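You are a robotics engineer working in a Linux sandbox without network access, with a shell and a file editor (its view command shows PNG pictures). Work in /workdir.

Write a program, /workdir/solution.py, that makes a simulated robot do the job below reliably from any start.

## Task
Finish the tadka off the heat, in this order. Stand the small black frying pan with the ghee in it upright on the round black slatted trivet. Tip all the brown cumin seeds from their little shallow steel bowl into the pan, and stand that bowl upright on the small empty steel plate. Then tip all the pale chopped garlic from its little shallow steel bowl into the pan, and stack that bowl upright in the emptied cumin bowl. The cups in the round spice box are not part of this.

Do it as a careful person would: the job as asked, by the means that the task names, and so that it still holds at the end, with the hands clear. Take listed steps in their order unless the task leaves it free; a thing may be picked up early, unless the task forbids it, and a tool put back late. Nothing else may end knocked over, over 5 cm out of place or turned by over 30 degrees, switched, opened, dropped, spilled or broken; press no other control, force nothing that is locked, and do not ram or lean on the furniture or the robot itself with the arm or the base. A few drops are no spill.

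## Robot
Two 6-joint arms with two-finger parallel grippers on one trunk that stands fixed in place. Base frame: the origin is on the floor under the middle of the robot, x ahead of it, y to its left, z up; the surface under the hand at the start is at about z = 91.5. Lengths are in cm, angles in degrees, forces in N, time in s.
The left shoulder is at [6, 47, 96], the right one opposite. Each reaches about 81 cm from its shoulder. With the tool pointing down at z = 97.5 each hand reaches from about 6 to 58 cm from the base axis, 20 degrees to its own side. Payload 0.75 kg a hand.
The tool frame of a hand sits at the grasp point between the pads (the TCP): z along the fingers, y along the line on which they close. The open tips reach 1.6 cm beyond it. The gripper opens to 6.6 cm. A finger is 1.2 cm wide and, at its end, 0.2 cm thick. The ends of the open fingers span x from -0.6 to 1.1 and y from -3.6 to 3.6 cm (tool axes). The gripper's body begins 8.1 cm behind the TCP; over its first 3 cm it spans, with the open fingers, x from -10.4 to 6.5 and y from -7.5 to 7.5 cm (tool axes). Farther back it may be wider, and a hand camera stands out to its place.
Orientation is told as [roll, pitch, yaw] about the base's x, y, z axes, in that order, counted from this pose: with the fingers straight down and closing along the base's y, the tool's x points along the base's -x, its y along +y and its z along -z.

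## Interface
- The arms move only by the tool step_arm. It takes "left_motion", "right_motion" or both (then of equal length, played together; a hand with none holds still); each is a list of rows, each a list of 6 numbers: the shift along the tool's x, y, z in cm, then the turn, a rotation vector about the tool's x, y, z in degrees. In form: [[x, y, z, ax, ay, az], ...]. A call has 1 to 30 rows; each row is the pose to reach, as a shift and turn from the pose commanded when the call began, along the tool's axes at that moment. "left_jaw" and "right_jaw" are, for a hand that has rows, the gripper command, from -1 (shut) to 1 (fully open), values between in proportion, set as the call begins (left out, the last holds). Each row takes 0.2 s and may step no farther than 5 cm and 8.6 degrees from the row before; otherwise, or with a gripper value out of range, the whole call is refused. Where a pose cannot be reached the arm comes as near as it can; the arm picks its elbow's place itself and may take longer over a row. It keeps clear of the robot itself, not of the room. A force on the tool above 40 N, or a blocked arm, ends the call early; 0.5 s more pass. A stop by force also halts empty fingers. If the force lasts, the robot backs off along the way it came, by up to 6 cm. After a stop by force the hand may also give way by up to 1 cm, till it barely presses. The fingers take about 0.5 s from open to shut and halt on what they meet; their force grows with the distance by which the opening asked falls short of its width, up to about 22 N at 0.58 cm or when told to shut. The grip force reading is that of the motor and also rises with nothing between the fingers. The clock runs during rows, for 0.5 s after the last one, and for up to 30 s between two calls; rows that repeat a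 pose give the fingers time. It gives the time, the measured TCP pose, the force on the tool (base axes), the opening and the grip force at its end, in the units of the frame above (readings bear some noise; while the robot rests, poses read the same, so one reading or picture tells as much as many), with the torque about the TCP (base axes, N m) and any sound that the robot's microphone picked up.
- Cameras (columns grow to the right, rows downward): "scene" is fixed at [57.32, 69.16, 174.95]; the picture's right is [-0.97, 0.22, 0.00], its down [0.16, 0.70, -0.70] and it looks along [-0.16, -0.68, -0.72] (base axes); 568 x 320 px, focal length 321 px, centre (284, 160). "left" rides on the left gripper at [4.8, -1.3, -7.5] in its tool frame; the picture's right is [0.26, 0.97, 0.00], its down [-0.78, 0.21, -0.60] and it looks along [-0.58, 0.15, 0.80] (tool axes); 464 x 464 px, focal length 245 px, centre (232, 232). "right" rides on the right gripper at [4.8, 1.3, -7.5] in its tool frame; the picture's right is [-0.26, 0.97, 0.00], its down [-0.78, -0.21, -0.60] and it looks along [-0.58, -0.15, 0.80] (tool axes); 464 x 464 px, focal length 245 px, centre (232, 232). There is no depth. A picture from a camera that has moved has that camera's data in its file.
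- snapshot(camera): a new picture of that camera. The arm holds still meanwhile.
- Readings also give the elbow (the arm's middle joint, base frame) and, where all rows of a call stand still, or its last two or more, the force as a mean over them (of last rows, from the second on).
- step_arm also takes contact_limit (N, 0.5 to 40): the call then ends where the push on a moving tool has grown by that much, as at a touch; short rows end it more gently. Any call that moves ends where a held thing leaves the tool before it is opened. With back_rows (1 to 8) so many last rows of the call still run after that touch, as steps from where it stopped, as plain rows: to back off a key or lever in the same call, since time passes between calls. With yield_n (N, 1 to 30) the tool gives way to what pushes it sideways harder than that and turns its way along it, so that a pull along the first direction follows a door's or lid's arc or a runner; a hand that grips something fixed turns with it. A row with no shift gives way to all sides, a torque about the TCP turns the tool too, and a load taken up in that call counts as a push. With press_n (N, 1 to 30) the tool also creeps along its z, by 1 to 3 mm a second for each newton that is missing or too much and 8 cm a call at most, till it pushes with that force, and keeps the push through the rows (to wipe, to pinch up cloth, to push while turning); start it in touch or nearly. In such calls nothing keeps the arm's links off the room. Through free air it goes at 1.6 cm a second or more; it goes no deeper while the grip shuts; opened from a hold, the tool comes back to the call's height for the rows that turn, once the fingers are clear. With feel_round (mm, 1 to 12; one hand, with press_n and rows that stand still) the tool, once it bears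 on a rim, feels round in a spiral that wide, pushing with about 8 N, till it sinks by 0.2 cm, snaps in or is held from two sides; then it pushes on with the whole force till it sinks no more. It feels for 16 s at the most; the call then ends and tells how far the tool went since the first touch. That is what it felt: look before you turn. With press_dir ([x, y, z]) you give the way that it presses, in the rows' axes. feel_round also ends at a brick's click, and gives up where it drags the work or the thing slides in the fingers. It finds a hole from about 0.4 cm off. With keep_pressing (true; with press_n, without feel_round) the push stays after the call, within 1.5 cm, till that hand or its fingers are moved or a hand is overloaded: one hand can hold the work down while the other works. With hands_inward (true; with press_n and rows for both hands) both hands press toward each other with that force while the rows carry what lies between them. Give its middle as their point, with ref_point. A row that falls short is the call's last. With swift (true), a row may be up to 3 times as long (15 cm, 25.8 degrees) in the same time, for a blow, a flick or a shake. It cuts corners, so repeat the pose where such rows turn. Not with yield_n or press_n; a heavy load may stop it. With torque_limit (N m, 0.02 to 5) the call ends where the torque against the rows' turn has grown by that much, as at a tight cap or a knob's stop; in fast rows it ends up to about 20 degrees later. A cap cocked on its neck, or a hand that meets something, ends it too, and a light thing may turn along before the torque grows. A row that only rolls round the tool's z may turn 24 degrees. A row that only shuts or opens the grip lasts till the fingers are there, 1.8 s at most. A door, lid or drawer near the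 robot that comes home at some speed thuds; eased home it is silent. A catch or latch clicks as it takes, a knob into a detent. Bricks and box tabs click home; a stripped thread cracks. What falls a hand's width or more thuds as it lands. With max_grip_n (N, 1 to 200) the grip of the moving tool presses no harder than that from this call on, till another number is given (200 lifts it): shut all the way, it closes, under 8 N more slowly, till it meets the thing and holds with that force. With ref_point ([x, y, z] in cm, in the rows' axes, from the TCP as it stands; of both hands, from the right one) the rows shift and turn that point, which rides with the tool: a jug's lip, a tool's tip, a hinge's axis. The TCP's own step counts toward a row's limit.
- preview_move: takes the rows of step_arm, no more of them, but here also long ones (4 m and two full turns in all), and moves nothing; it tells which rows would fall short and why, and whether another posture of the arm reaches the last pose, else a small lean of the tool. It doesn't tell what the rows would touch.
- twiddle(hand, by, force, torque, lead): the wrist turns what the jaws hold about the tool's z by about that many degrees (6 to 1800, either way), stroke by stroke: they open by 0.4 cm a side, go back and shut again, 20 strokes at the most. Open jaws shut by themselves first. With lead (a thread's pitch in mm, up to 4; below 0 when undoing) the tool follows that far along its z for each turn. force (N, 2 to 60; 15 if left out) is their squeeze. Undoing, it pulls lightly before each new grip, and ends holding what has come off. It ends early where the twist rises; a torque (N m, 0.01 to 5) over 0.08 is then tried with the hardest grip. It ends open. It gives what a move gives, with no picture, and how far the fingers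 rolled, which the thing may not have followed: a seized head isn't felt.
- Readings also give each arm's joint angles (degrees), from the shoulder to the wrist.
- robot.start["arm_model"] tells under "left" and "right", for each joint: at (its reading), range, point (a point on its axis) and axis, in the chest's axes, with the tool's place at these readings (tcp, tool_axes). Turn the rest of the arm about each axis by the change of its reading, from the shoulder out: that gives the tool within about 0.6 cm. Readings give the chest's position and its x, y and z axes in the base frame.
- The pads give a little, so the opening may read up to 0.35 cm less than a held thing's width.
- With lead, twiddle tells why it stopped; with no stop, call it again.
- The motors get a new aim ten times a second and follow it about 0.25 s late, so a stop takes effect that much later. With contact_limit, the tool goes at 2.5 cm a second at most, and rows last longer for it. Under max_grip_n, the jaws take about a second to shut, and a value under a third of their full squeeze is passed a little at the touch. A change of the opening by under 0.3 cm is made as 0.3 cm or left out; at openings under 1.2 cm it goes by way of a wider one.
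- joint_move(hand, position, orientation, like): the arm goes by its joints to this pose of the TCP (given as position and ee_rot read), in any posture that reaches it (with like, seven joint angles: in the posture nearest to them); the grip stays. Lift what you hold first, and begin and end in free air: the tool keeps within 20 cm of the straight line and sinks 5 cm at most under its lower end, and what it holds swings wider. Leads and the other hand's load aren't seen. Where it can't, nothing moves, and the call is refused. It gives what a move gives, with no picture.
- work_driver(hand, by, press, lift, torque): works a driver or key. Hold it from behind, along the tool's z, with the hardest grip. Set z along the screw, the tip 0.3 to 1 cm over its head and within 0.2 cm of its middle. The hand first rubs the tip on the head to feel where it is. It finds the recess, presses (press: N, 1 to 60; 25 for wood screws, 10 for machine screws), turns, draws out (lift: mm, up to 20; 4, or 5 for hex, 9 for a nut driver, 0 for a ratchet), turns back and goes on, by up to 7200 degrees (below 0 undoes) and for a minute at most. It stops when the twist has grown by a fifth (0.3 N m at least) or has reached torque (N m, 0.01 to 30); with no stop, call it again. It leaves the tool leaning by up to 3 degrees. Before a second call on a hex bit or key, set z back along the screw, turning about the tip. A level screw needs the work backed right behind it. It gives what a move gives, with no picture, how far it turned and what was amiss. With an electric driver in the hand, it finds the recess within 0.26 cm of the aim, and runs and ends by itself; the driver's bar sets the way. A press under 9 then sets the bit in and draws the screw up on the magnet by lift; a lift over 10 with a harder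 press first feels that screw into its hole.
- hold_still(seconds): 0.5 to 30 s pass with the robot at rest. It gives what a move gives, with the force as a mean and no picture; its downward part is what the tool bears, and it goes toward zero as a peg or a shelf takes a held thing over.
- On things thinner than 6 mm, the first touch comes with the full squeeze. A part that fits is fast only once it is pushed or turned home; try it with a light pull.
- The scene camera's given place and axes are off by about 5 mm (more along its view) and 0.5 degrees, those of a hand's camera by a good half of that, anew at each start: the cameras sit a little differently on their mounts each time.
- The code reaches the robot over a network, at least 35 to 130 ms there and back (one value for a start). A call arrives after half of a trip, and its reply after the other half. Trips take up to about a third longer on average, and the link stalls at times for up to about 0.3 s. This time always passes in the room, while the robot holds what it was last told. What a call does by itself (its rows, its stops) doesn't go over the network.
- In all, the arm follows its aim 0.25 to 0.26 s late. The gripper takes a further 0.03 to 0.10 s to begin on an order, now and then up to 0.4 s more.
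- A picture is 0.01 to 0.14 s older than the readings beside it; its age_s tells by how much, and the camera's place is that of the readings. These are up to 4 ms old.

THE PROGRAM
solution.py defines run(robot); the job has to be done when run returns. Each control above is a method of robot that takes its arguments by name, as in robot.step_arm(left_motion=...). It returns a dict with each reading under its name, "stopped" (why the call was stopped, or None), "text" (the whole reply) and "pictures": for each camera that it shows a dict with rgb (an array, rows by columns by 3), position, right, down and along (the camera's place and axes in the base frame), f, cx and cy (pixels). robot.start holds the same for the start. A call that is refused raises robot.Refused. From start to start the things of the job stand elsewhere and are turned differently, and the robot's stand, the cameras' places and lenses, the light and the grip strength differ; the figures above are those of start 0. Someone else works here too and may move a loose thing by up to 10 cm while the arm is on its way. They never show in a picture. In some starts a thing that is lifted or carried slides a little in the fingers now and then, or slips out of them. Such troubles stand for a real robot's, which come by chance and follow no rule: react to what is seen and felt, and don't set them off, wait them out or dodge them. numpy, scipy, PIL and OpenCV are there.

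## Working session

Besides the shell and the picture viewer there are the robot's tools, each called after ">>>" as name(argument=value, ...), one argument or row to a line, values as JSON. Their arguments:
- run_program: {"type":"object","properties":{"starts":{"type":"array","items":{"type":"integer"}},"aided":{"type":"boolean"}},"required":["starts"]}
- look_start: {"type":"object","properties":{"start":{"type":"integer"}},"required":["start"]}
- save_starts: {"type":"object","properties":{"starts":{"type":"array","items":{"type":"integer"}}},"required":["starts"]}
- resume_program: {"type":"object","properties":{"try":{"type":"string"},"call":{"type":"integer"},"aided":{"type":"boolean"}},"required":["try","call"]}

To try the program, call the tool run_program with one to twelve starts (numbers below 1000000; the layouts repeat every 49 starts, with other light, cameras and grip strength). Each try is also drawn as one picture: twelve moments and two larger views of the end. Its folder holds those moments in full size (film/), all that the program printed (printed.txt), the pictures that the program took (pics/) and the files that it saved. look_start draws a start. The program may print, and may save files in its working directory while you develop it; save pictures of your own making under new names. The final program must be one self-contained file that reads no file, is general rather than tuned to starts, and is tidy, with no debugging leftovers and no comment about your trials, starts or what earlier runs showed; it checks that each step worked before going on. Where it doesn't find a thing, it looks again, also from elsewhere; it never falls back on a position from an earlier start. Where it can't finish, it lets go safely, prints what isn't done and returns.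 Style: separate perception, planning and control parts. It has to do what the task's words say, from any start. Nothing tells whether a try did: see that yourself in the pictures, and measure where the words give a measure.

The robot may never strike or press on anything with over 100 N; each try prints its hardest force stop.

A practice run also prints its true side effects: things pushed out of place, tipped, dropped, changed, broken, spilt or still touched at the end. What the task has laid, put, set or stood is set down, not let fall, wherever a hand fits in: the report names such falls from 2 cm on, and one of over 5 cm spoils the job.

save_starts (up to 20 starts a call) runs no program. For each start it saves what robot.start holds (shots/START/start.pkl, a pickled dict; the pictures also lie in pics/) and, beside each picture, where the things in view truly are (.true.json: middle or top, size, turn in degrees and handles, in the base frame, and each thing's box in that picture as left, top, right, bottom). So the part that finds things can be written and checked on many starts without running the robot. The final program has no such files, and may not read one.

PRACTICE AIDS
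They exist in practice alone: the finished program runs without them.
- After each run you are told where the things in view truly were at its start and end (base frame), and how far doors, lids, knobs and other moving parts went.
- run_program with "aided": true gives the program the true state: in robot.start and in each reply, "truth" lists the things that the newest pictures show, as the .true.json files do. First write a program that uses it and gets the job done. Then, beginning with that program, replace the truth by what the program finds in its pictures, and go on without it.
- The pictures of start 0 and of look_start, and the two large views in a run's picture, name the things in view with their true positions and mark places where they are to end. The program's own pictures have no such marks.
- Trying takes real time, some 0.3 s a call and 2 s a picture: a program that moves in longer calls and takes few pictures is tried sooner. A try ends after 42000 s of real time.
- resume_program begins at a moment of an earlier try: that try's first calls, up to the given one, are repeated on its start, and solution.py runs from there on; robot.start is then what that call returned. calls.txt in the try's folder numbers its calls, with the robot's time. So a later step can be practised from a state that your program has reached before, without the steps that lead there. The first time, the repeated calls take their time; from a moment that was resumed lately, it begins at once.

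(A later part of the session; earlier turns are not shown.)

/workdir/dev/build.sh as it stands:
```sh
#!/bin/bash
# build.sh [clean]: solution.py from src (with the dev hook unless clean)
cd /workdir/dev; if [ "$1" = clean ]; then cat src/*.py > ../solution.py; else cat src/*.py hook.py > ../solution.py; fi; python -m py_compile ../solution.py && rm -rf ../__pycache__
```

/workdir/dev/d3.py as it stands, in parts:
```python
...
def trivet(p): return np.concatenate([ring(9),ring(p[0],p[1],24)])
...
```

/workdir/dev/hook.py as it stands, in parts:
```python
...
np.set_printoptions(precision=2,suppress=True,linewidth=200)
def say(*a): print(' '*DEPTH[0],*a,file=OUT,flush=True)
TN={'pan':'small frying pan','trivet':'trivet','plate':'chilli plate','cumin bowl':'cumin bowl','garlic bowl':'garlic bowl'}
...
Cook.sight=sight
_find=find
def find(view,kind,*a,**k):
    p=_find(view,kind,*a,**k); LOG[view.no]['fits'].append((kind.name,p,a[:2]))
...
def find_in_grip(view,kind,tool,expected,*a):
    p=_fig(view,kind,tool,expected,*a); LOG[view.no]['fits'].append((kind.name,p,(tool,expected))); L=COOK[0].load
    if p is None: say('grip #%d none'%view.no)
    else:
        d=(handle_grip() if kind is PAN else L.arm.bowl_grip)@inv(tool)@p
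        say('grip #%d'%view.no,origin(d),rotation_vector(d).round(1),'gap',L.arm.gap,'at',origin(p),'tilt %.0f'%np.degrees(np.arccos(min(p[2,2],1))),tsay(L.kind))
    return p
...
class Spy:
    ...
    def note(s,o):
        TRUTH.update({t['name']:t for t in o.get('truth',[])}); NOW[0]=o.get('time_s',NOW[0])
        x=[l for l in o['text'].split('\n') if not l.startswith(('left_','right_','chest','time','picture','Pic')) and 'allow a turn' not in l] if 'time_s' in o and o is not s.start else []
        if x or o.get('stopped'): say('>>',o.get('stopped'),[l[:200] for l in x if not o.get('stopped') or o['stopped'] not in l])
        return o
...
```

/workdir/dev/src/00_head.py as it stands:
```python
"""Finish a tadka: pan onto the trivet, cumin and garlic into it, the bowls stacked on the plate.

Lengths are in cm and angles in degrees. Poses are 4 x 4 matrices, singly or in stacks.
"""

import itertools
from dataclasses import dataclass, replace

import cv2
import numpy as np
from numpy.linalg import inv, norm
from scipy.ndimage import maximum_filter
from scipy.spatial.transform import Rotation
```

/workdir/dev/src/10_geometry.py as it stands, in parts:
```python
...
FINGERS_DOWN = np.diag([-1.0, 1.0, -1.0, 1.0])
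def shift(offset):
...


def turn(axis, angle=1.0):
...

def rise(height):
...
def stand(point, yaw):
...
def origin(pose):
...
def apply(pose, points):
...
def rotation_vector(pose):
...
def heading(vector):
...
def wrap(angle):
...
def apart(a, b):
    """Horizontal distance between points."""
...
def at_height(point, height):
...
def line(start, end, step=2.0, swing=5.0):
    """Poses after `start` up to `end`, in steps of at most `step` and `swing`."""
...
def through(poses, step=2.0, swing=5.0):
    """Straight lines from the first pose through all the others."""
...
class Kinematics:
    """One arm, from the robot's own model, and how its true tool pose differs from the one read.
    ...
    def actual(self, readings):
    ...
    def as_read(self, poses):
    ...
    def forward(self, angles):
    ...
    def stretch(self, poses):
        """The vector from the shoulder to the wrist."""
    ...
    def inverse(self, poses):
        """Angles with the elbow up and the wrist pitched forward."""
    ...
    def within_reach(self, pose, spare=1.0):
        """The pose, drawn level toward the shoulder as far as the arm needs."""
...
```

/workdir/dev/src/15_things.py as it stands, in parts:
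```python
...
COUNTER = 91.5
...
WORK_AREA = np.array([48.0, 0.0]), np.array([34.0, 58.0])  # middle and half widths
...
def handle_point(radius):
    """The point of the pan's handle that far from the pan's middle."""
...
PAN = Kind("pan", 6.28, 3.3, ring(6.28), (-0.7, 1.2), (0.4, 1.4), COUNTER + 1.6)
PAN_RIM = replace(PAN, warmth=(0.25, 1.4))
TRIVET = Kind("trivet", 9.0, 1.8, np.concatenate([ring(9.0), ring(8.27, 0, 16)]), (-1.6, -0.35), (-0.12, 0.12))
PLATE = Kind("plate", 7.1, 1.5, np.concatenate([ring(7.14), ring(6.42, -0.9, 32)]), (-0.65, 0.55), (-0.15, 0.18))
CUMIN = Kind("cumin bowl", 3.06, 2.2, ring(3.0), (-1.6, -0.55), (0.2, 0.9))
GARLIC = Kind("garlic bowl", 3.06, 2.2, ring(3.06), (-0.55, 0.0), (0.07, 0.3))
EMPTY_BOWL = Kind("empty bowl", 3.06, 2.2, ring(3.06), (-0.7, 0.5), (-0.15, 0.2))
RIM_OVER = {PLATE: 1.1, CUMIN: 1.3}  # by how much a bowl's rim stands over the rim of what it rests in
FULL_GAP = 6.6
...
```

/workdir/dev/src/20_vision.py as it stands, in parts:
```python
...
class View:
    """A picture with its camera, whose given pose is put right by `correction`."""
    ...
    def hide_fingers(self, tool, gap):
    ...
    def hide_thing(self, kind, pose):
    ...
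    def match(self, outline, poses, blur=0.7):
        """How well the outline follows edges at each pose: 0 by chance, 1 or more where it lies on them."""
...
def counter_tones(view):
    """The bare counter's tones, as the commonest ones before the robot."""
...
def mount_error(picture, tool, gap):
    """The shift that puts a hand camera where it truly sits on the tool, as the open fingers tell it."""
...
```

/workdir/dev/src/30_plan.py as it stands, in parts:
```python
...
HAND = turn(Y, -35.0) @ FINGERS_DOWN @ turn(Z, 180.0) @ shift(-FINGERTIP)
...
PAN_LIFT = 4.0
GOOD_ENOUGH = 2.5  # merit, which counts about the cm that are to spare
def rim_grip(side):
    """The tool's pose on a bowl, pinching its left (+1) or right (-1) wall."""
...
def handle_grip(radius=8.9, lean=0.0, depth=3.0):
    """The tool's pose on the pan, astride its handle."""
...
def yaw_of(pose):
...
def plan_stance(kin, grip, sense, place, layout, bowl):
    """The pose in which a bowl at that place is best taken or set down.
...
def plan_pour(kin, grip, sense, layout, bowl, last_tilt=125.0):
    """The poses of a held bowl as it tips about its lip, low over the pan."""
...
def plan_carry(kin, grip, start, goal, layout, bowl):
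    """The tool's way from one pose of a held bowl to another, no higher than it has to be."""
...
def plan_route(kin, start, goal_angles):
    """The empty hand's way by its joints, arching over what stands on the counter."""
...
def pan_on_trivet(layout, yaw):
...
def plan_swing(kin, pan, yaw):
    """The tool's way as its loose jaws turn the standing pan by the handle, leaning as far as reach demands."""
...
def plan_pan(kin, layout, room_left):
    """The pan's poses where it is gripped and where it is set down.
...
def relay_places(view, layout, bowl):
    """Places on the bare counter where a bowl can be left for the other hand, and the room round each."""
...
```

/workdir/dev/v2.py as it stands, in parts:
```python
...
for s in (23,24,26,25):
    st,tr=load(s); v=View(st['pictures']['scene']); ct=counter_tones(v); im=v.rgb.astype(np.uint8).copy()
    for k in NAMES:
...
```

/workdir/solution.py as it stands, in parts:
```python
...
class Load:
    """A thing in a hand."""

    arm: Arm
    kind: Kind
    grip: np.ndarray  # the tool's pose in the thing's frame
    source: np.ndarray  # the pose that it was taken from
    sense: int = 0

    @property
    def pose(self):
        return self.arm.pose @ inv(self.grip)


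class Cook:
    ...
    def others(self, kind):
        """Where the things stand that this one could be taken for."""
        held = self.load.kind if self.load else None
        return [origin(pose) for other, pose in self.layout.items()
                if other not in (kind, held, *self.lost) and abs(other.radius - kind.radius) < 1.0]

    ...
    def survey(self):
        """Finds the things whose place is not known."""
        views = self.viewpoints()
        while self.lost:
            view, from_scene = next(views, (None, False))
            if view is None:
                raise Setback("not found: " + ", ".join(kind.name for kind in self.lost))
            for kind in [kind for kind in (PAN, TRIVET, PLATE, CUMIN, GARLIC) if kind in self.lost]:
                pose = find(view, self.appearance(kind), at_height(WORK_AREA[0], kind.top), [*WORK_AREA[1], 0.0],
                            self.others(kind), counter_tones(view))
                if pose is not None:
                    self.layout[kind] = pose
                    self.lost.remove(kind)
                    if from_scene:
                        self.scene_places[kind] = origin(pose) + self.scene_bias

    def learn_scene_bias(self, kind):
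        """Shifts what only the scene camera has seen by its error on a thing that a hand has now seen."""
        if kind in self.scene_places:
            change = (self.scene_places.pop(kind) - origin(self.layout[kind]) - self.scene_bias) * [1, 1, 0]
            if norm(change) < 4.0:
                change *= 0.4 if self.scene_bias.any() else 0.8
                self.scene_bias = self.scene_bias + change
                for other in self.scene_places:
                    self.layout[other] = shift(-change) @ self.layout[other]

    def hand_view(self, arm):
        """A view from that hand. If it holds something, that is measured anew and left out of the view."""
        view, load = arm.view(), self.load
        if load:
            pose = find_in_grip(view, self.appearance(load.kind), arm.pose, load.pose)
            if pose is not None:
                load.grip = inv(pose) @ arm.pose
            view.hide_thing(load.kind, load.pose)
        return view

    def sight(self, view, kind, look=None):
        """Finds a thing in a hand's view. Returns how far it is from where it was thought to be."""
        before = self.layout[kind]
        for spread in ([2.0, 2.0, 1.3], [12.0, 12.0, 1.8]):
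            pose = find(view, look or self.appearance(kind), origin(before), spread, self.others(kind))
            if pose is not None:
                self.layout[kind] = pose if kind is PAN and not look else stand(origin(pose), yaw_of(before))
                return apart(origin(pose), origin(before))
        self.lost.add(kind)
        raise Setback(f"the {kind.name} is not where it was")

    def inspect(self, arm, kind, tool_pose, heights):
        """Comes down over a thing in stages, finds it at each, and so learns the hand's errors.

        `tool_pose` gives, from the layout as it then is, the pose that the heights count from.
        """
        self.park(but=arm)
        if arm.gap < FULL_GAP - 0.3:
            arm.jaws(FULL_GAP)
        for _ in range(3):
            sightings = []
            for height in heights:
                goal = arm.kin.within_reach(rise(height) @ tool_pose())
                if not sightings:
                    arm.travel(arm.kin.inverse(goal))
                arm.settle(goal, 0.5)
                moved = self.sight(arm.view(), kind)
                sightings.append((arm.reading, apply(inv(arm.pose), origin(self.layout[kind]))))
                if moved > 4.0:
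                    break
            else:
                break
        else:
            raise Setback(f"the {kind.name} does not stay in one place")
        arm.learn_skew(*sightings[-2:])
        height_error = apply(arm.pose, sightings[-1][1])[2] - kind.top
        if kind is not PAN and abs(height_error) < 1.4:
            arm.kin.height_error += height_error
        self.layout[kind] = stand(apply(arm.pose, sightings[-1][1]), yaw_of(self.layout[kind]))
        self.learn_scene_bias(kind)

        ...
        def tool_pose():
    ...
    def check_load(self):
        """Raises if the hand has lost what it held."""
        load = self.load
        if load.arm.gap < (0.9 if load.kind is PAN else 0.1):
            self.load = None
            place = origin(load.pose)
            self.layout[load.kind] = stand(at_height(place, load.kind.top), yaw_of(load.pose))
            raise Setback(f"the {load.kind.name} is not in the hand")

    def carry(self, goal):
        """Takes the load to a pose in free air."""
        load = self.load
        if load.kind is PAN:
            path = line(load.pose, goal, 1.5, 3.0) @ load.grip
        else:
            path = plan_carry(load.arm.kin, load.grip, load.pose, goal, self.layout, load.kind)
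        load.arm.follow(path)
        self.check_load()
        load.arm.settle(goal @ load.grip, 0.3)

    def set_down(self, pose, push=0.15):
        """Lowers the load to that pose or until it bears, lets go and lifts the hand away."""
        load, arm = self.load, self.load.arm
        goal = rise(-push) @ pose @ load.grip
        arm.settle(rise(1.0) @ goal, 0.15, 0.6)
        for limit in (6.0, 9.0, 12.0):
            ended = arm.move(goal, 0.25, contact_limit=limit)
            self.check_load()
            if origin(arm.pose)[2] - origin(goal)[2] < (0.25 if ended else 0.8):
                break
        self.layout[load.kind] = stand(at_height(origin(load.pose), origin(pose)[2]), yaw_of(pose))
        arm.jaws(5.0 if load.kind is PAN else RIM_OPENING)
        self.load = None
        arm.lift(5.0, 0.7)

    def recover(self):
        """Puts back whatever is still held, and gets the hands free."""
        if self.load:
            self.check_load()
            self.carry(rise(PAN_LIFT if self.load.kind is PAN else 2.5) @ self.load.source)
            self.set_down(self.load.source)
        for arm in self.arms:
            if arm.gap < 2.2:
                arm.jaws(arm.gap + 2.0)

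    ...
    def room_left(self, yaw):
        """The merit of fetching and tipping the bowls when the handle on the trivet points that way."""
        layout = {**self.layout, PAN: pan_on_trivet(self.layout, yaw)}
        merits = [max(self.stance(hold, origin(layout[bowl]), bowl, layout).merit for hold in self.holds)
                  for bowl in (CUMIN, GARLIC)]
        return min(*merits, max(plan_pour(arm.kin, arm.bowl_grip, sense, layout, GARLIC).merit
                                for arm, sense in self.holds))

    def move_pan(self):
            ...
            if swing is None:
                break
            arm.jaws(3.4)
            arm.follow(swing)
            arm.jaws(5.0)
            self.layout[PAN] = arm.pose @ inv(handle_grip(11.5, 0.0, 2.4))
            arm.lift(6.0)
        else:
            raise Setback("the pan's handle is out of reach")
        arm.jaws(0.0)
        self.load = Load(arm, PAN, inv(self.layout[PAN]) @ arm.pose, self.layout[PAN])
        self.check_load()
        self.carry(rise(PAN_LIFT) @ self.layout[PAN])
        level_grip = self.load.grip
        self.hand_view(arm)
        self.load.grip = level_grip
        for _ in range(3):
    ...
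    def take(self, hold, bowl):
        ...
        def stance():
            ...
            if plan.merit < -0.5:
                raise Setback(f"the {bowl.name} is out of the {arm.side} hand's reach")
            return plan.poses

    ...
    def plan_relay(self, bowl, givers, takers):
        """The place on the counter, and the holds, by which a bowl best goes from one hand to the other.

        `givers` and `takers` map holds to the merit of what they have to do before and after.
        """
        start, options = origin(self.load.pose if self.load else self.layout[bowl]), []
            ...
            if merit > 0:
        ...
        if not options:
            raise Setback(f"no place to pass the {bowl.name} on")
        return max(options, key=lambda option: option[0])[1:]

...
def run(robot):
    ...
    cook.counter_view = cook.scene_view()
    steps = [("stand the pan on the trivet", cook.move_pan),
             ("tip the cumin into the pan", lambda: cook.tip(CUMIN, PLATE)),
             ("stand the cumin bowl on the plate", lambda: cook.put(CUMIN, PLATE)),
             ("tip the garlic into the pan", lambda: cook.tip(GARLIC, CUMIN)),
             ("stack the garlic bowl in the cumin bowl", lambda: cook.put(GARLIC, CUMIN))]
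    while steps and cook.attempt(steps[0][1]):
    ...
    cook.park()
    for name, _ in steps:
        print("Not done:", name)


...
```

```bash
cd /workdir/dev; cat > src/40_arm.py <<'E'
# ----------------------------------------------------------------------------
# Control: one arm
# ----------------------------------------------------------------------------

JOINT_LAG = np.array([0.15, 0.97, 0.45, 0.25, 0.22, 0.2])  # by how much friction holds each joint back
MOST_ROWS = 30
LONGEST_ROW = 4.8, 8.3


class Setback(Exception):
    """Something did not work out; the step can be tried again."""


class Arm:
    """Follows tool paths, leading the joints by their friction and allowing for their sag."""

    def __init__(self, robot, side):
        self.robot, self.side = robot, side
        self.kin = Kinematics(robot.start["arm_model"][side], np.array(robot.start["chest position"]))
        self.read(robot.start)
        self.aim, self.lead = self.reading, np.zeros(6)
        self.mount = mount_error(robot.start["pictures"][side], self.reading, self.gap)
        self.bowl_grip = rim_grip(1 if side == "right" else -1)

    @property
    def pose(self):
        return self.kin.actual(self.reading)

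    def read(self, reply):
        turned = Rotation.from_euler("xyz", reply[self.side + "_ee_rot"], degrees=True).as_rotvec(degrees=True)
        self.reading = shift(reply[self.side + "_position"]) @ turn(turned) @ FINGERS_DOWN
        self.gap = reply[self.side + "_finger_gap"]

    def view(self):
        view = View(self.robot.snapshot(camera=self.side)["pictures"][self.side],
                    self.pose @ self.mount @ inv(self.reading))
        view.hide_fingers(self.pose, self.gap)
        return view

    def commands(self, path):
        """The poses to command so that the tool follows the path, and the joints' lead at its end."""
        kin, aim = self.kin, self.kin.actual(self.aim)
        before = kin.inverse(self.pose)
        waist, led = before[0], kin.forward(before + self.lead)
        sag, twist = origin(aim) - origin(led), rotation_vector(aim @ inv(led))
        lead, poses = self.lead, [self.aim]
        for angles in kin.inverse(path):
            lead = np.clip(lead + 8 * JOINT_LAG * (angles - before), -JOINT_LAG, JOINT_LAG)
            before, led, swung = angles, kin.forward(angles + lead), turn(Z, angles[0] - waist)
            pose = turn(apply(swung, twist)) @ led
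            pose[:3, 3] = origin(led) + apply(swung, sag)
            poses.append(kin.as_read(kin.within_reach(pose, 0.1)))
        return through(poses, *LONGEST_ROW), lead

    def send(self, poses, **options):
        """One call of step_arm. Returns why it stopped early, or None."""
        local = inv(self.aim) @ poses
        rows = np.hstack([origin(local), rotation_vector(local)]).round(4).tolist()
        try:
            reply = self.robot.step_arm(**{self.side + "_motion": rows}, **options)
        except self.robot.Refused as refusal:
            raise Setback(f"a move of the {self.side} arm was refused: {refusal}") from refusal
        self.read(reply)
        if not reply["stopped"]:
            self.aim = poses[-1]
        elif "row's line" in reply["stopped"]:
            self.aim = poses[self.nearest(poses)]
        else:
            self.aim, self.lead = self.reading, np.zeros(6)
        return reply["stopped"]

    def nearest(self, poses):
        return np.argmin(norm(origin(poses) - origin(self.reading), axis=1))

    def follow(self, path, **options):
        """Returns whether the path was run to its end. Only a move that feels for a touch may end early.

        Near full stretch the joints' friction reads as a large force, so a stop there is not final at once.
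        """
        (poses, lead), stops = self.commands(path), 0
        while len(poses):
            part = np.array_split(poses, (len(poses) - 1) // MOST_ROWS + 1)[0]
            stopped = self.send(part, **options)
            if not stopped:
                poses = poses[len(part):]
            elif "contact_limit" in options:
                break
            elif stops < 3 and "force" in stopped and self.kin.span - norm(self.kin.stretch(self.pose)) < 6.0:
                poses, stops = through([self.aim, *poses[self.nearest(part):]], *LONGEST_ROW), stops + 1
            else:
                raise Setback(f"the {self.side} arm was stopped: {stopped}")
        self.lead = lead
        return len(poses) == 0

    def move(self, goal, step=1.5, **options):
        return self.follow(line(self.pose, goal, step), **options)

    def settle(self, goal, tolerance=0.2, step=1.5):
        """Moves to the goal, and corrects until the readings agree with it."""
        for _ in range(3):
            if norm(origin(goal) - origin(self.pose)) > tolerance or norm(rotation_vector(inv(goal) @ self.pose)) > 2:
                self.move(goal, step)

    def lift(self, height, step=1.0):
        self.move(self.kin.within_reach(rise(height) @ self.pose), step)

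    def travel(self, angles):
        """Takes the empty hand there, first up out of whatever it is among."""
        if np.abs(angles - self.kin.inverse(self.pose)).max() > 3.0:
            if origin(self.pose)[2] < COUNTER + 9.0:
                self.lift(COUNTER + 10.0 - origin(self.pose)[2])
            self.follow(plan_route(self.kin, self.pose, angles))

    def wait(self, seconds, **options):
        self.send(np.array([self.aim] * round(seconds / 0.2)), **options)

    def jaws(self, gap):
        self.wait(0.6, **{self.side + "_jaw": 2 * gap / FULL_GAP - 1})

E
cat > src/50_job.py <<'E'
# ----------------------------------------------------------------------------
# Control: the job
# ----------------------------------------------------------------------------

WORKABLE = 0.8  # the least merit of a plan that is chosen freely
RIM_OPENING = 2.4
HANDLE_OPENING = 5.0
SUPPORT = {PAN: TRIVET, CUMIN: PLATE, GARLIC: CUMIN}
OFF_CENTRE = {PAN: 2.5, CUMIN: 3.0, GARLIC: 0.8}  # how far from the middle of its support a thing may stand
LAST_TILT = {CUMIN: 122.0, GARLIC: 140.0}


@dataclass
class Load:
    """A thing in a hand."""

    arm: Arm
    kind: Kind
    grip: np.ndarray  # the tool's pose in the thing's frame
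    source: np.ndarray  # the pose that it was taken from
    sense: int = 0

    @property
    def pose(self):
        return self.arm.pose @ inv(self.grip)


class Cook:
    def __init__(self, robot):
        self.robot = robot
        self.arms = [Arm(robot, "left"), Arm(robot, "right")]
        self.holds = list(itertools.product(self.arms, (1, -1)))
        self.layout, self.lost = {}, {PAN, TRIVET, PLATE, CUMIN, GARLIC}
        self.emptied, self.placed = set(), set()
        self.load = None
        self.scene_bias, self.scene_places, self.overview = np.zeros(3), {}, None

    # Looking

    def appearance(self, kind):
        return EMPTY_BOWL if kind in self.emptied else kind

    def others(self, kind):
        """Where the things stand that this one could be taken for."""
        held = self.load.kind if self.load else None
        return [origin(pose) for other, pose in self.layout.items()
                if other not in (kind, held, *self.lost) and abs(other.radius - kind.radius) < 1.0]

    def scene_view(self):
        return View(self.robot.snapshot(camera="scene")["pictures"]["scene"], shift(-self.scene_bias))

    def viewpoints(self):
        """Views of the work area from ever more places, and whether each is the scene camera's."""
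        self.park()
        yield self.scene_view(), True
        for y, arm in itertools.product((26.0, 0.0), self.arms):
            place = np.array([30.0, y * np.sign(arm.kin.shoulder[1]), COUNTER + 24.0])
            self.park(but=arm)
            arm.travel(arm.kin.inverse(stand(place, heading(place - arm.kin.shoulder) + 20.0) @ HAND))
            yield arm.view(), False
        for arm in self.arms:
            arm.travel(arm.kin.home + [60.0 * np.sign(arm.kin.shoulder[1]), 0, 0, 0, 0, 0])
        yield self.scene_view(), True

    def survey(self):
        """Finds the things whose place is not known."""
        views = self.viewpoints()
        while self.lost:
            view, from_scene = next(views, (None, False))
            if view is None:
                raise Setback("not found: " + ", ".join(kind.name for kind in self.lost))
            for kind in [kind for kind in (PAN, TRIVET, PLATE, CUMIN, GARLIC) if kind in self.lost]:
                pose = find(view, self.appearance(kind), at_height(WORK_AREA[0], kind.top), [*WORK_AREA[1], 0.0],
                            self.others(kind), counter_tones(view))
                if pose is not None:
                    self.layout[kind] = pose
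                    self.lost.remove(kind)
                    if from_scene:
                        self.scene_places[kind] = origin(pose) + self.scene_bias

    def learn_scene_bias(self, kind):
        """Shifts what only the scene camera has seen by its error on a thing that a hand has now seen."""
        if kind in self.scene_places:
            change = (self.scene_places.pop(kind) - origin(self.layout[kind]) - self.scene_bias) * [1, 1, 0]
            if norm(change) < 4.0:
                change *= 0.4 if self.scene_bias.any() else 0.8
                self.scene_bias = self.scene_bias + change
                for other in self.scene_places:
                    self.layout[other] = shift(-change) @ self.layout[other]

    def hand_view(self, arm):
        """A view from that hand. If it holds something, that is measured anew and left out of the view."""
        view, load = arm.view(), self.load
        if load:
            pose = find_in_grip(view, self.appearance(load.kind), arm.pose, load.pose)
            if pose is not None:
                load.grip = inv(pose) @ arm.pose
            view.hide_thing(load.kind, load.pose)
        return view

    def sight(self, view, kind, look=None):
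        """Finds a thing in a hand's view. Returns how far it is from where it was thought to be."""
        before = self.layout[kind]
        for spread in ([2.0, 2.0, 1.3], [12.0, 12.0, 1.8]):
            pose = find(view, look or self.appearance(kind), origin(before), spread, self.others(kind))
            if pose is not None:
                self.layout[kind] = pose if kind is PAN and not look else stand(origin(pose), yaw_of(before))
                return apart(origin(pose), origin(before))
        self.lost.add(kind)
        raise Setback(f"the {kind.name} is not where it was")

    def descend(self, arm, kind, tool_pose, heights):
        """Comes down over a thing in stages and returns a sighting of it from each, or None if it is not there."""
        sightings = []
        for height in heights:
            goal = arm.kin.within_reach(rise(height) @ tool_pose())
            if not sightings and apart(origin(goal), origin(arm.pose)) > 8.0:
                arm.travel(arm.kin.inverse(goal))
            arm.settle(goal, 0.5)
            if self.sight(arm.view(), kind) > 4.0:
                return None
            sightings.append((arm.reading, apply(inv(arm.pose), origin(self.layout[kind]))))
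        return sightings

    def inspect(self, arm, kind, tool_pose, heights):
        """Finds a thing from close by, and learns the errors of the hand's pose from the sightings.

        `tool_pose` gives, from the layout as it then is, the pose that the heights count from.
        """
        self.park(but=arm)
        if arm.gap < FULL_GAP - 0.3:
            arm.jaws(FULL_GAP)
        for tolerance in (0.2, 0.25, 0.35, 0.5, 0.5):
            sightings = self.descend(arm, kind, tool_pose, heights)
            if sightings:
                change, disagreement = hand_error(arm.kin, sightings)
                if disagreement < tolerance and norm(rotation_vector(arm.kin.skew @ change)) < 11.0:
                    break
        else:
            raise Setback(f"the {kind.name} does not stay in one place")
        arm.kin.skew = arm.kin.skew @ change
        place = sightings[-1][1]
        height_error = apply(arm.pose, place)[2] - kind.top
        if kind is not PAN and abs(height_error) < 1.4:
            arm.kin.height_error += height_error
        self.layout[kind] = stand(apply(arm.pose, place), yaw_of(self.layout[kind]))
        self.learn_scene_bias(kind)

    def confirm_placed(self, arm, kind, tool_pose):
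        """Looks whether a thing that has been set down stands where it belongs."""
        support = TRIVET if kind is PAN else PLATE
        expected = origin(self.layout[SUPPORT[kind]]) - origin(self.layout[support])
        arm.jaws(FULL_GAP)
        arm.move(arm.kin.within_reach(tool_pose))
        view = arm.view()
        if kind is GARLIC:
            self.layout[CUMIN] = shift(100.0 * X) @ self.layout[CUMIN]
        self.sight(view, kind)
        view.hide_thing(kind, self.layout[kind])
        self.sight(view, support)
        self.layout[SUPPORT[kind]] = shift(expected) @ self.layout[support]
        if not self.on_support(kind):
            raise Setback(f"the {kind.name} does not stand on the middle of the {SUPPORT[kind].name}")
        self.placed.add(kind)

    def on_support(self, kind):
        return apart(origin(self.layout[kind]), origin(self.layout[SUPPORT[kind]])) < OFF_CENTRE[kind]

    # Holding and letting go

    def park(self, but=None):
        for arm in self.arms:
            if arm is not but:
                arm.travel(arm.kin.home)

    def check_load(self):
        """Raises if the hand has lost what it held."""
        load = self.load
        if load.arm.gap < (0.9 if load.kind is PAN else 0.1):
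            self.load = None
            self.layout[load.kind] = stand(at_height(origin(load.pose), load.kind.top), yaw_of(load.pose))
            raise Setback(f"the {load.kind.name} is not in the hand")

    def carry(self, goal):
        """Takes the load to a pose in free air."""
        load = self.load
        if load.kind is PAN:
            path = line(load.pose, goal, 1.5, 3.0) @ load.grip
        else:
            path = plan_carry(load.arm.kin, load.grip, load.pose, goal, self.layout, load.kind)
        load.arm.follow(path)
        self.check_load()
        load.arm.settle(goal @ load.grip, 0.3)

    def set_down(self, pose, push=0.15):
        """Lowers the load to that pose or until it bears, lets go and lifts the hand away."""
        load, arm = self.load, self.load.arm
        goal = rise(-push) @ pose @ load.grip
        arm.settle(rise(1.2) @ goal, 0.15, 0.6)
        for limit in (6.0, 9.0, 12.0):
            ended = arm.move(goal, 0.25, contact_limit=limit)
            self.check_load()
            if origin(arm.pose)[2] - origin(goal)[2] < (0.25 if ended else 0.8):
                break
        self.layout[load.kind] = stand(at_height(origin(load.pose), origin(pose)[2]), yaw_of(pose))
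        arm.jaws(HANDLE_OPENING if load.kind is PAN else RIM_OPENING)
        self.load = None
        arm.lift(5.0, 0.7)

    def recover(self):
        """Puts back whatever is still held, and gets the hands free."""
        if self.load:
            self.check_load()
            self.carry(rise(PAN_LIFT if self.load.kind is PAN else 2.5) @ self.load.source)
            self.set_down(self.load.source)
        for arm in self.arms:
            if arm.gap < 2.2:
                arm.jaws(arm.gap + 2.0)

    # The pan

    def room_left(self, yaw):
        """The merit of fetching and tipping the bowls when the handle on the trivet points that way."""
        layout = {**self.layout, PAN: pan_on_trivet(self.layout, yaw)}
        merits = [max(self.stance(hold, origin(layout[bowl]), bowl, layout).merit for hold in self.holds)
                  for bowl in (CUMIN, GARLIC)]
        return min(*merits, max(self.pour(hold, GARLIC, layout).merit for hold in self.holds))

    def take_pan(self, arm, room_left):
        """Grips the handle, after swinging it into reach if need be. Returns its heading on the trivet."""

        def plan():
            start, goal = plan_pan(arm.kin, self.layout, room_left).poses
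            if abs(wrap(yaw_of(start) - yaw_of(self.layout[PAN]))) < 1.0:
                return start @ handle_grip(), None, yaw_of(goal)
            swing = plan_swing(arm.kin, self.layout[PAN], yaw_of(start)).poses
            return swing[0], swing, yaw_of(goal)

        for _ in range(4):
            self.inspect(arm, PAN, lambda: plan()[0], (14.0, 9.5, 5.0))
            first, swing, yaw = plan()
            arm.jaws(HANDLE_OPENING)
            arm.settle(arm.kin.within_reach(rise(4.0) @ first), 0.4)
            arm.settle(first, 0.2, 0.7)
            if swing is None:
                arm.jaws(0.0)
                self.load = Load(arm, PAN, inv(self.layout[PAN]) @ arm.pose, self.layout[PAN])
                self.check_load()
                return yaw
            arm.jaws(3.4)
            arm.follow(swing)
            arm.jaws(HANDLE_OPENING)
            self.layout[PAN] = arm.pose @ inv(handle_grip(11.5, 0.0, 2.4))
            arm.lift(6.0)
        raise Setback("the pan's handle is out of reach")

    def move_pan(self):
        arm = min(self.arms, key=lambda a: apart(a.kin.shoulder, apply(self.layout[PAN], handle_point(19.0))))
        toward = heading(arm.kin.shoulder - origin(self.layout[TRIVET]))
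        self.inspect(arm, TRIVET, lambda: stand(origin(self.layout[TRIVET]), toward + 155.0) @ shift(-3.0 * X) @ HAND,
                     (17.0, 12.0, 7.0))
        yaw = self.take_pan(arm, {yaw: self.room_left(yaw) for yaw in toward + np.arange(-100.0, 101.0, 10.0)})
        lifted = rise(PAN_LIFT) @ self.layout[PAN]
        self.carry(lifted)
        self.hand_view(arm)
        self.carry(lifted)
        for _ in range(3):
            self.carry(rise(PAN_LIFT) @ pan_on_trivet(self.layout, yaw))
            if self.sight(self.hand_view(arm), TRIVET) < 2.0:
                break
        self.set_down(pan_on_trivet(self.layout, yaw), 0.4)
        self.confirm_placed(arm, PAN, rise(11.0) @ self.layout[PAN] @ handle_grip(6.0))

    # The bowls

    def stance(self, hold, place, bowl, layout=None):
        arm, sense = hold
        return plan_stance(arm.kin, arm.bowl_grip, sense, place, layout or self.layout, bowl)

    def pour(self, hold, bowl, layout=None):
        arm, sense = hold
        grip = self.load.grip if self.load else arm.bowl_grip
        return plan_pour(arm.kin, grip, sense, layout or self.layout, bowl, LAST_TILT[bowl])

    def final_stance(self, hold, bowl):
        return self.stance(hold, origin(self.layout[SUPPORT[bowl]]) + RIM_OVER[SUPPORT[bowl]] * Z, bowl)

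    def take(self, hold, bowl):
        arm, sense = hold

        def stance():
            plan = self.stance(hold, origin(self.layout[bowl]), bowl)
            if plan.merit < -0.5:
                raise Setback(f"the {bowl.name} is out of the {arm.side} hand's reach")
            return plan.poses

        self.inspect(arm, bowl, lambda: stance() @ shift(-2.5 * X) @ arm.bowl_grip, (14.0, 9.0, 4.2))
        pose = stance()
        arm.jaws(RIM_OPENING)
        arm.settle(rise(2.5) @ pose @ arm.bowl_grip, 0.2, 1.0)
        arm.settle(pose @ arm.bowl_grip, 0.12, 0.6)
        arm.jaws(0.0)
        self.load = Load(arm, bowl, arm.bowl_grip, pose, sense)
        self.check_load()
        arm.lift(2.2, 0.6)
        self.check_load()
        self.hand_view(arm)

    def plan_relay(self, bowl, givers, takers):
        """The place on the counter, and the holds, by which a bowl best goes from one hand to the other.

        `givers` and `takers` map holds to the merit of what they have to do before and after.
        """
        start, options = origin(self.load.pose if self.load else self.layout[bowl]), []
        for place, room in zip(*relay_places(self.overview, self.layout, bowl)):
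            merits = {hold: self.stance(hold, place, bowl).merit for hold in self.holds}
            giver, taker = (max(group, key=lambda h: min(group[h], merits[h])) for group in (givers, takers))
            merit = min(givers[giver], merits[giver], merits[taker], takers[taker])
            if merit > 0:
                options.append((merit + 0.3 * room - 0.02 * apart(place, start), place, giver, taker))
        if not options:
            raise Setback(f"no place to pass the {bowl.name} on")
        return max(options, key=lambda option: option[0])[1:]

    def fetch(self, bowl, use):
        """Gets a bowl into a hand that can do with it what `use` rates, by way of the counter if need be."""
        if self.load:
            givers = {(self.load.arm, self.load.sense): GOOD_ENOUGH}
        else:
            self.park()
            self.overview = self.scene_view()
            givers = {hold: self.stance(hold, origin(self.layout[bowl]), bowl).merit for hold in self.holds}
        uses = {hold: use(hold) for hold in self.holds}
        hold = max(givers, key=lambda h: min(givers[h], uses[h]))
        if min(givers[hold], uses[hold]) < min(WORKABLE, max(uses.values()), max(givers.values())):
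            place, giver, hold = self.plan_relay(bowl, givers, uses)
            if not self.load:
                self.take(giver, bowl)
            pose = self.stance(giver, place, bowl).poses
            self.carry(rise(2.0) @ pose)
            self.hand_view(giver[0])
            self.set_down(pose)
        if not self.load:
            self.take(hold, bowl)
        return self.load.arm, self.load.sense

    def tip(self, bowl):
        hold = self.fetch(bowl, lambda h: self.pour(h, bowl).merit - 0.4 * (self.final_stance(h, bowl).merit < WORKABLE))
        load, arm = self.load, self.load.arm
        for _ in range(3):
            self.carry(self.pour(hold, bowl).poses[0])
            if self.sight(self.hand_view(arm), PAN, PAN_RIM) < 2.5:
                break
        poses = self.pour(hold, bowl).poses
        arm.settle(poses[0] @ load.grip, 0.3)
        arm.follow(through(poses, 2.0, 5.0) @ load.grip)
        arm.view()
        arm.wait(2.0)
        arm.view()
        self.check_load()
        self.emptied.add(bowl)
        arm.follow(through(poses[::-1], 2.0, 7.0) @ load.grip)
        self.check_load()
        self.hand_view(arm)

    def put(self, bowl):
        hold = self.fetch(bowl, lambda h: self.final_stance(h, bowl).merit)
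        arm, offset = hold[0], np.zeros(3)
        if bowl is GARLIC:
            aside = shift([-5.0, -4.0 * np.sign(origin(arm.bowl_grip)[1]), 3.0])
            for _ in range(3):
                self.carry(self.final_stance(hold, bowl).poses @ aside)
                view = self.hand_view(arm)
                moved = self.sight(view, CUMIN)
                self.sight(view, PLATE)
                if moved < 1.5:
                    break
            offset = origin(self.layout[CUMIN]) - origin(self.layout[PLATE])
            if not self.on_support(CUMIN):
                self.placed.remove(CUMIN)
                raise Setback("the cumin bowl is no longer on the plate")
        for _ in range(4):
            self.carry(rise(2.6) @ self.final_stance(hold, bowl).poses)
            moved = self.sight(self.hand_view(arm), PLATE)
            self.layout[SUPPORT[bowl]] = shift(offset) @ self.layout[PLATE]
            if moved < 0.8:
                break
        pose = self.final_stance(hold, bowl).poses
        self.set_down(pose, 0.15 if bowl is CUMIN else 0.0)
        self.confirm_placed(arm, bowl, rise(6.5) @ pose @ shift(-2.5 * X) @ arm.bowl_grip)

    # The whole job

    def steps_left(self):
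        steps = [(PAN in self.placed, "stand the pan on the trivet", self.move_pan),
                 (CUMIN in self.emptied, "tip the cumin into the pan", lambda: self.tip(CUMIN)),
                 (CUMIN in self.placed, "stand the cumin bowl on the plate", lambda: self.put(CUMIN)),
                 (GARLIC in self.emptied, "tip the garlic into the pan", lambda: self.tip(GARLIC)),
                 (GARLIC in self.placed, "stack the garlic bowl in the cumin bowl", lambda: self.put(GARLIC))]
        return [(name, action) for done, name, action in steps if not done]


def succeeds(action):
    try:
        action()
    except Setback as setback:
        print("Setback:", setback)
        return False
    return True


def run(robot):
    cook, tries = Cook(robot), Counter()
    while cook.steps_left():
        name, action = cook.steps_left()[0]
        tries[name] += 1
        if tries[name] > 4:
            break
        if not (succeeds(cook.survey) and succeeds(action)):
            any(succeeds(cook.recover) for _ in range(2))
    succeeds(cook.park)
    for name, _ in cook.steps_left():
        print("Not done:", name)
E
sed -i 's/^import itertools$/import itertools\nfrom collections import Counter/' src/00_head.py
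python - <<'E'
def sub(path,a,b):
    s=open(path).read(); assert a in s,(path,a); open(path,'w').write(s.replace(a,b))
p='hook.py'
sub(p,"'picture','Pic'))","'picture','Pic','stops so far'))")
sub(p,"_find=find\n","""_he=hand_error
def hand_error(kin,s):
    c,d=_he(kin,s); say('hand_error',rotation_vector(c).round(1),'disagree %.2f'%d); return c,d
_find=find
""")
sub(p,"""    if p is None: say('grip #%d none'%view.no)
    else:
""","""    if p is None: say('grip #%d none'%view.no)
    else:
        say('match %.2f'%view.match(kind.outline,p[None])[0],end='')
""")
sub(p,"def say(*a): print(' '*DEPTH[0],*a,file=OUT,flush=True)","def say(*a,**k): print(' '*DEPTH[0],*a,file=OUT,flush=True,**k)")
E
./build.sh
```

```text
(no output)
```

>>> run_program(
  starts=[1,4,16,19],
  aided=true,
)

```text
start 1: the program ran to its end; ended at 242 s after 168 calls; force stops 0; side effects: none; picture: runs/012_start1/film.png
truly, at the start (base frame, cm): small frying pan middle [62.2, 19.3, 95.7], turned 96.0 degrees; trivet middle [31.4, 15.6, 92.4], turned -122.0 degrees; cumin bowl middle [43.4, -31.6, 92.6], turned -60.0 degrees; chilli plate middle [34.6, -15.6, 92.3], turned 171.0 degrees; garlic bowl middle [40.5, 35.6, 92.6], turned -20.0 degrees; front left knob middle [53.1, 42.2, 93.2], turned to 0.0 degrees (shut 0.0, open 180.0); back left knob middle [53.1, 35.7, 93.2], turned to 0.0 degrees (shut 0.0, open 180.0); garam masala cup middle [56.8, -55.1, 93.7], turned -90.0 degrees; back right knob middle [53.1, 29.2, 93.2], turned to 0.0 degrees (shut 0.0, open 180.0); measuring teaspoon middle [57.0, -37.1, 91.7], turned -152.0 degrees; quarter teaspoon middle [56.0, -32.1, 91.6], turned -158.0 degrees; ground coriander cup middle [61.1, -50.4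, 93.7], turned -90.0 degrees; salt cup middle [58.7, -61.2, 93.7], turned -90.0 degrees; front right knob middle [53.1, 22.7, 93.2], turned to 0.0 degrees (shut 0.0, open 180.0); spare spice cup middle [63.0, -56.5, 93.7], turned -90.0 degrees; round spice box middle [63.0, -56.5, 94.3], turned -90.0 degrees
truly, at the end (base frame, cm): small frying pan middle [30.8, 22.1, 95.8], turned 100.0 degrees; trivet middle [31.4, 15.6, 92.4], turned -122.0 degrees; cumin bowl middle [34.6, -15.7, 93.0], turned -21.0 degrees; chilli plate middle [34.6, -15.6, 92.3], turned 171.0 degrees; garlic bowl middle [40.5, 35.6, 92.6], turned -20.0 degrees; front left knob middle [53.1, 42.2, 93.2], turned to 0.0 degrees (shut 0.0, open 180.0); back left knob middle [53.1, 35.7, 93.2], turned to 0.0 degrees (shut 0.0, open 180.0); garam masala cup middle [56.8, -55.1, 93.7], turned -90.0 degrees; back right knob middle [53.1, 29.2, 93.2], turned to 0.0 degrees (shut 0.0, open 180.0); measuring teaspoon middle [57.0, -37.1, 91.7], turned -152.0 degrees; ground coriander cup middle [61.1, -50.4, 93.7], turned -90.0 degrees; quarter teaspoon middle [56.0, -32.1, 91.6], turned -158.0 degrees; salt cup middle [58.7, -61.2, 93.7], turned -90.0 degrees; front right knob middle [53.1, 22.7, 93.2], turned to 0.0 degrees (shut 0.0, open 180.0); spare spice cup middle [63.0, -56.5, 93.7], turned -90.0 degrees; round spice box middle [63.0, -56.5, 94.3], turned -90.0 degrees
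truly, parts that move: front left knob turns from 0 (shut) to 180 (open) degrees: 0 at the start, 0 to 0 on the way, 0 at the end; back left knob turns from 0 (shut) to 180 (open) degrees: 0 at the start, 0 to 0 on the way, 0 at the end; back right knob turns from 0 (shut) to 180 (open) degrees: 0 at the start, 0 to 0 on the way, 0 at the end; front right knob turns from 0 (shut) to 180 (open) degrees: 0 at the start, 0 to 0 on the way, 0 at the end; front right coil turns from 0 (shut) to 100 (open) degrees: -0 at the start, -0 to -0 on the way, -0 at the end; front left coil turns from 0 (shut) to 100 (open) degrees: -0 at the start, -0 to -0 on the way, -0 at the end; back right coil turns from 0 (shut) to 100 (open) degrees: -0 at the start, -0 to -0 on the way, -0 at the end; top right drawer unit pan drawer slides from 0 (shut) to 475 (open) mm: 0 at the start, 0 to 0 on the way, 0 at the end
Setback: the garlic bowl is out of the left hand's reach
Setback: the garlic bowl is out of the left hand's reach
Setback: the garlic bowl is out of the left hand's reach
Setback: the garlic bowl is out of the left hand's reach
Not done: tip the garlic into the pan
Not done: stack the garlic bowl in the cumin bowl

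start 4: the program ran to its end; ended at 340 s after 227 calls; force stops 0; side effects: none; picture: runs/012_start4/film.png
truly, at the start (base frame, cm): small frying pan middle [67.2, 19.3, 95.7], turned 96.0 degrees; trivet middle [42.4, 16.3, 92.4], turned 17.0 degrees; cumin bowl middle [47.0, -38.6, 92.6], turned -72.0 degrees; chilli plate middle [43.0, -16.0, 92.3], turned -90.0 degrees; garlic bowl middle [49.8, 33.2, 92.6], turned 86.0 degrees; front left knob middle [58.1, 42.2, 93.2], turned to 0.0 degrees (shut 0.0, open 180.0); back left knob middle [58.1, 35.7, 93.2], turned to 0.0 degrees (shut 0.0, open 180.0); garam masala cup middle [61.8, -55.1, 93.7], turned -90.0 degrees; back right knob middle [58.1, 29.2, 93.2], turned to 0.0 degrees (shut 0.0, open 180.0); measuring teaspoon middle [62.0, -37.1, 91.7], turned -152.0 degrees; quarter teaspoon middle [61.0, -32.1, 91.6], turned -158.0 degrees; ground coriander cup middle [66.1, -50.4, 93.7], turned -90.0 degrees; salt cup middle [63.7, -61.2, 93.7], turned -90.0 degrees; top right drawer unit pan drawer middle [50.1, -53.0, 77.8], slid to 0.0 (shut 0.0, open 47.5); front right knob middle [58.1, 22.7, 93.2], turned to 0.0 degrees (shut 0.0, open 180.0)
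truly, at the end (base frame, cm): small frying pan middle [38.8, 22.6, 95.8], turned 118.0 degrees; trivet middle [42.4, 16.3, 92.4], turned 17.0 degrees; cumin bowl middle [42.9, -16.1, 93.0], turned -67.0 degrees; chilli plate middle [43.0, -16.0, 92.3], turned -90.0 degrees; garlic bowl middle [42.8, -16.1, 94.7], turned -53.0 degrees; front left knob middle [58.1, 42.2, 93.2], turned to 0.0 degrees (shut 0.0, open 180.0); back left knob middle [58.1, 35.7, 93.2], turned to 0.0 degrees (shut 0.0, open 180.0); garam masala cup middle [61.8, -55.1, 93.7], turned -90.0 degrees; back right knob middle [58.1, 29.2, 93.2], turned to 0.0 degrees (shut 0.0, open 180.0); measuring teaspoon middle [62.0, -37.1, 91.7], turned -152.0 degrees; quarter teaspoon middle [61.0, -32.1, 91.6], turned -158.0 degrees; ground coriander cup middle [66.1, -50.4, 93.7], turned -90.0 degrees; salt cup middle [63.7, -61.2, 93.7], turned -90.0 degrees; front right knob middle [58.1, 22.7, 93.2], turned to 0.0 degrees (shut 0.0, open 180.0); top right drawer unit pan drawer middle [50.1, -53.0, 77.8], slid to 0.0 (shut 0.0, open 47.5)
truly, parts that move: front left knob turns from 0 (shut) to 180 (open) degrees: 0 at the start, 0 to 0 on the way, 0 at the end; back left knob turns from 0 (shut) to 180 (open) degrees: 0 at the start, 0 to 0 on the way, 0 at the end; back right knob turns from 0 (shut) to 180 (open) degrees: 0 at the start, 0 to 0 on the way, 0 at the end; top right drawer unit pan drawer slides from 0 (shut) to 475 (open) mm: 0 at the start, 0 to 0 on the way, 0 at the end; front right knob turns from 0 (shut) to 180 (open) degrees: 0 at the start, 0 to 0 on the way, 0 at the end; front left coil turns from 0 (shut) to 100 (open) degrees: -0 at the start, -0 to -0 on the way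, -0 at the end; front right coil turns from 0 (shut) to 100 (open) degrees: -0 at the start, -0 to -0 on the way, -0 at the end; back right coil turns from 0 (shut) to 100 (open) degrees: -0 at the start, -0 to -0 on the way, -0 at the end

start 16: the program ran to its end; ended at 282 s after 174 calls; force stops 0; side effects: none; picture: runs/012_start16/film.png
truly, at the start (base frame, cm): small frying pan middle [62.2, 24.3, 95.7], turned 96.0 degrees; trivet middle [30.0, 11.3, 92.4], turned 168.0 degrees; cumin bowl middle [44.2, -32.4, 92.6], turned -110.0 degrees; chilli plate middle [44.0, -9.3, 92.3], turned -82.0 degrees; garlic bowl middle [34.9, 29.5, 92.6], turned -128.0 degrees; front left knob middle [53.1, 47.2, 93.2], turned to 0.0 degrees (shut 0.0, open 180.0); back left knob middle [53.1, 40.7, 93.2], turned to 0.0 degrees (shut 0.0, open 180.0); back right knob middle [53.1, 34.2, 93.2], turned to 0.0 degrees (shut 0.0, open 180.0); garam masala cup middle [56.8, -50.1, 93.7], turned -90.0 degrees; front right knob middle [53.1, 27.7, 93.2], turned to 0.0 degrees (shut 0.0, open 180.0); salt cup middle [58.7, -56.2, 93.7], turned -90.0 degrees; ground coriander cup middle [61.1, -45.4, 93.7], turned -90.0 degrees; measuring teaspoon middle [57.0, -32.1, 91.7], turned -152.0 degrees; spare spice cup middle [63.0, -51.5, 93.7], turned -90.0 degrees; round spice box middle [63.0, -51.5, 94.3], turned -90.0 degrees; quarter teaspoon middle [56.0, -27.1, 91.6], turned -158.0 degrees
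truly, at the end (base frame, cm): small frying pan middle [29.7, 18.1, 95.8], turned 95.0 degrees; trivet middle [30.0, 11.3, 92.4], turned 168.0 degrees; cumin bowl middle [43.5, -9.5, 93.0], turned -78.0 degrees; chilli plate middle [44.0, -9.3, 92.3], turned -82.0 degrees; garlic bowl middle [43.6, -9.5, 94.7], turned -150.0 degrees; front left knob middle [53.1, 47.2, 93.2], turned to 0.0 degrees (shut 0.0, open 180.0); back left knob middle [53.1, 40.7, 93.2], turned to 0.0 degrees (shut 0.0, open 180.0); garam masala cup middle [56.8, -50.1, 93.7], turned -90.0 degrees; salt cup middle [58.7, -56.2, 93.7], turned -90.0 degrees; ground coriander cup middle [61.1, -45.4, 93.7], turned -90.0 degrees; measuring teaspoon middle [57.0, -32.1, 91.7], turned -152.0 degrees; spare spice cup middle [63.0, -51.5, 93.7], turned -90.0 degrees; round spice box middle [63.0, -51.5, 94.3], turned -90.0 degrees; quarter teaspoon middle [56.0, -27.1, 91.6], turned -158.0 degrees; top right drawer unit pan drawer middle [45.1, -48.0, 77.8], slid to 0.0 (shut 0.0, open 47.5); turmeric cup middle [64.9, -57.6, 93.7], turned -90.0 degrees
truly, parts that move: front left knob turns from 0 (shut) to 180 (open) degrees: 0 at the start, 0 to 0 on the way, 0 at the end; back left knob turns from 0 (shut) to 180 (open) degrees: 0 at the start, 0 to 0 on the way, 0 at the end; back right knob turns from 0 (shut) to 180 (open) degrees: 0 at the start, 0 to 0 on the way, 0 at the end; front right knob turns from 0 (shut) to 180 (open) degrees: 0 at the start, 0 to 0 on the way, 0 at the end; top right drawer unit pan drawer slides from 0 (shut) to 475 (open) mm: 0 at the start, 0 to 0 on the way, 0 at the end; front right coil turns from 0 (shut) to 100 (open) degrees: -0 at the start, -0 to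 -0 on the way, -0 at the end; back right coil turns from 0 (shut) to 100 (open) degrees: -0 at the start, -0 to -0 on the way, -0 at the end; front left coil turns from 0 (shut) to 100 (open) degrees: -0 at the start, -0 to -0 on the way, -0 at the end

start 19: the program ran to its end; ended at 365 s after 247 calls; force stops 4, the hardest at 40 N; side effects: none; picture: runs/012_start19/film.png
truly, at the start (base frame, cm): small frying pan middle [72.2, 24.3, 95.7], turned 96.0 degrees; trivet middle [48.4, 7.5, 92.4], turned -5.0 degrees; cumin bowl middle [53.2, -26.8, 92.6], turned -127.0 degrees; chilli plate middle [48.0, -11.0, 92.3], turned -90.0 degrees; garlic bowl middle [44.7, 22.8, 92.6], turned -109.0 degrees; front left knob middle [63.1, 47.2, 93.2], turned to 0.0 degrees (shut 0.0, open 180.0); back left knob middle [63.1, 40.7, 93.2], turned to 0.0 degrees (shut 0.0, open 180.0); back right knob middle [63.1, 34.2, 93.2], turned to 0.0 degrees (shut 0.0, open 180.0); garam masala cup middle [66.8, -50.1, 93.7], turned -90.0 degrees; front right knob middle [63.1, 27.7, 93.2], turned to 0.0 degrees (shut 0.0, open 180.0)
truly, at the end (base frame, cm): small frying pan middle [50.7, 13.7, 95.8], turned 74.0 degrees; trivet middle [48.5, 7.4, 92.4], turned -6.0 degrees; cumin bowl middle [47.9, -11.0, 93.0], turned -113.0 degrees; chilli plate middle [48.0, -11.0, 92.3], turned -90.0 degrees; garlic bowl middle [47.8, -10.9, 94.7], turned -143.0 degrees; front left knob middle [63.1, 47.2, 93.2], turned to 0.0 degrees (shut 0.0, open 180.0); back left knob middle [63.1, 40.7, 93.2], turned to 0.0 degrees (shut 0.0, open 180.0); back right knob middle [63.1, 34.2, 93.2], turned to 0.0 degrees (shut 0.0, open 180.0); garam masala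 cup middle [66.8, -50.1, 93.7], turned -90.0 degrees
truly, parts that move: front left knob turns from 0 (shut) to 180 (open) degrees: 0 at the start, 0 to 0 on the way, 0 at the end; back left knob turns from 0 (shut) to 180 (open) degrees: 0 at the start, 0 to 0 on the way, 0 at the end; back right knob turns from 0 (shut) to 180 (open) degrees: 0 at the start, 0 to 0 on the way, 0 at the end; front right knob turns from 0 (shut) to 180 (open) degrees: 0 at the start, 0 to 1 on the way, 1 at the end; front right coil turns from 0 (shut) to 100 (open) degrees: -0 at the start, -0 to -0 on the way, -0 at the end; front left coil turns from 0 (shut) to 100 (open) degrees: -0 at the start, -0 to -0 on the way, -0 at the end; back right coil turns from 0 (shut) to 100 (open) degrees: -0 at the start, -0 to -0 on the way, -0 at the end; top right drawer unit pan drawer slides from 0 (shut) to 475 (open) mm: 0 at the start, 0 to 0 on the way, 0 at the end
```

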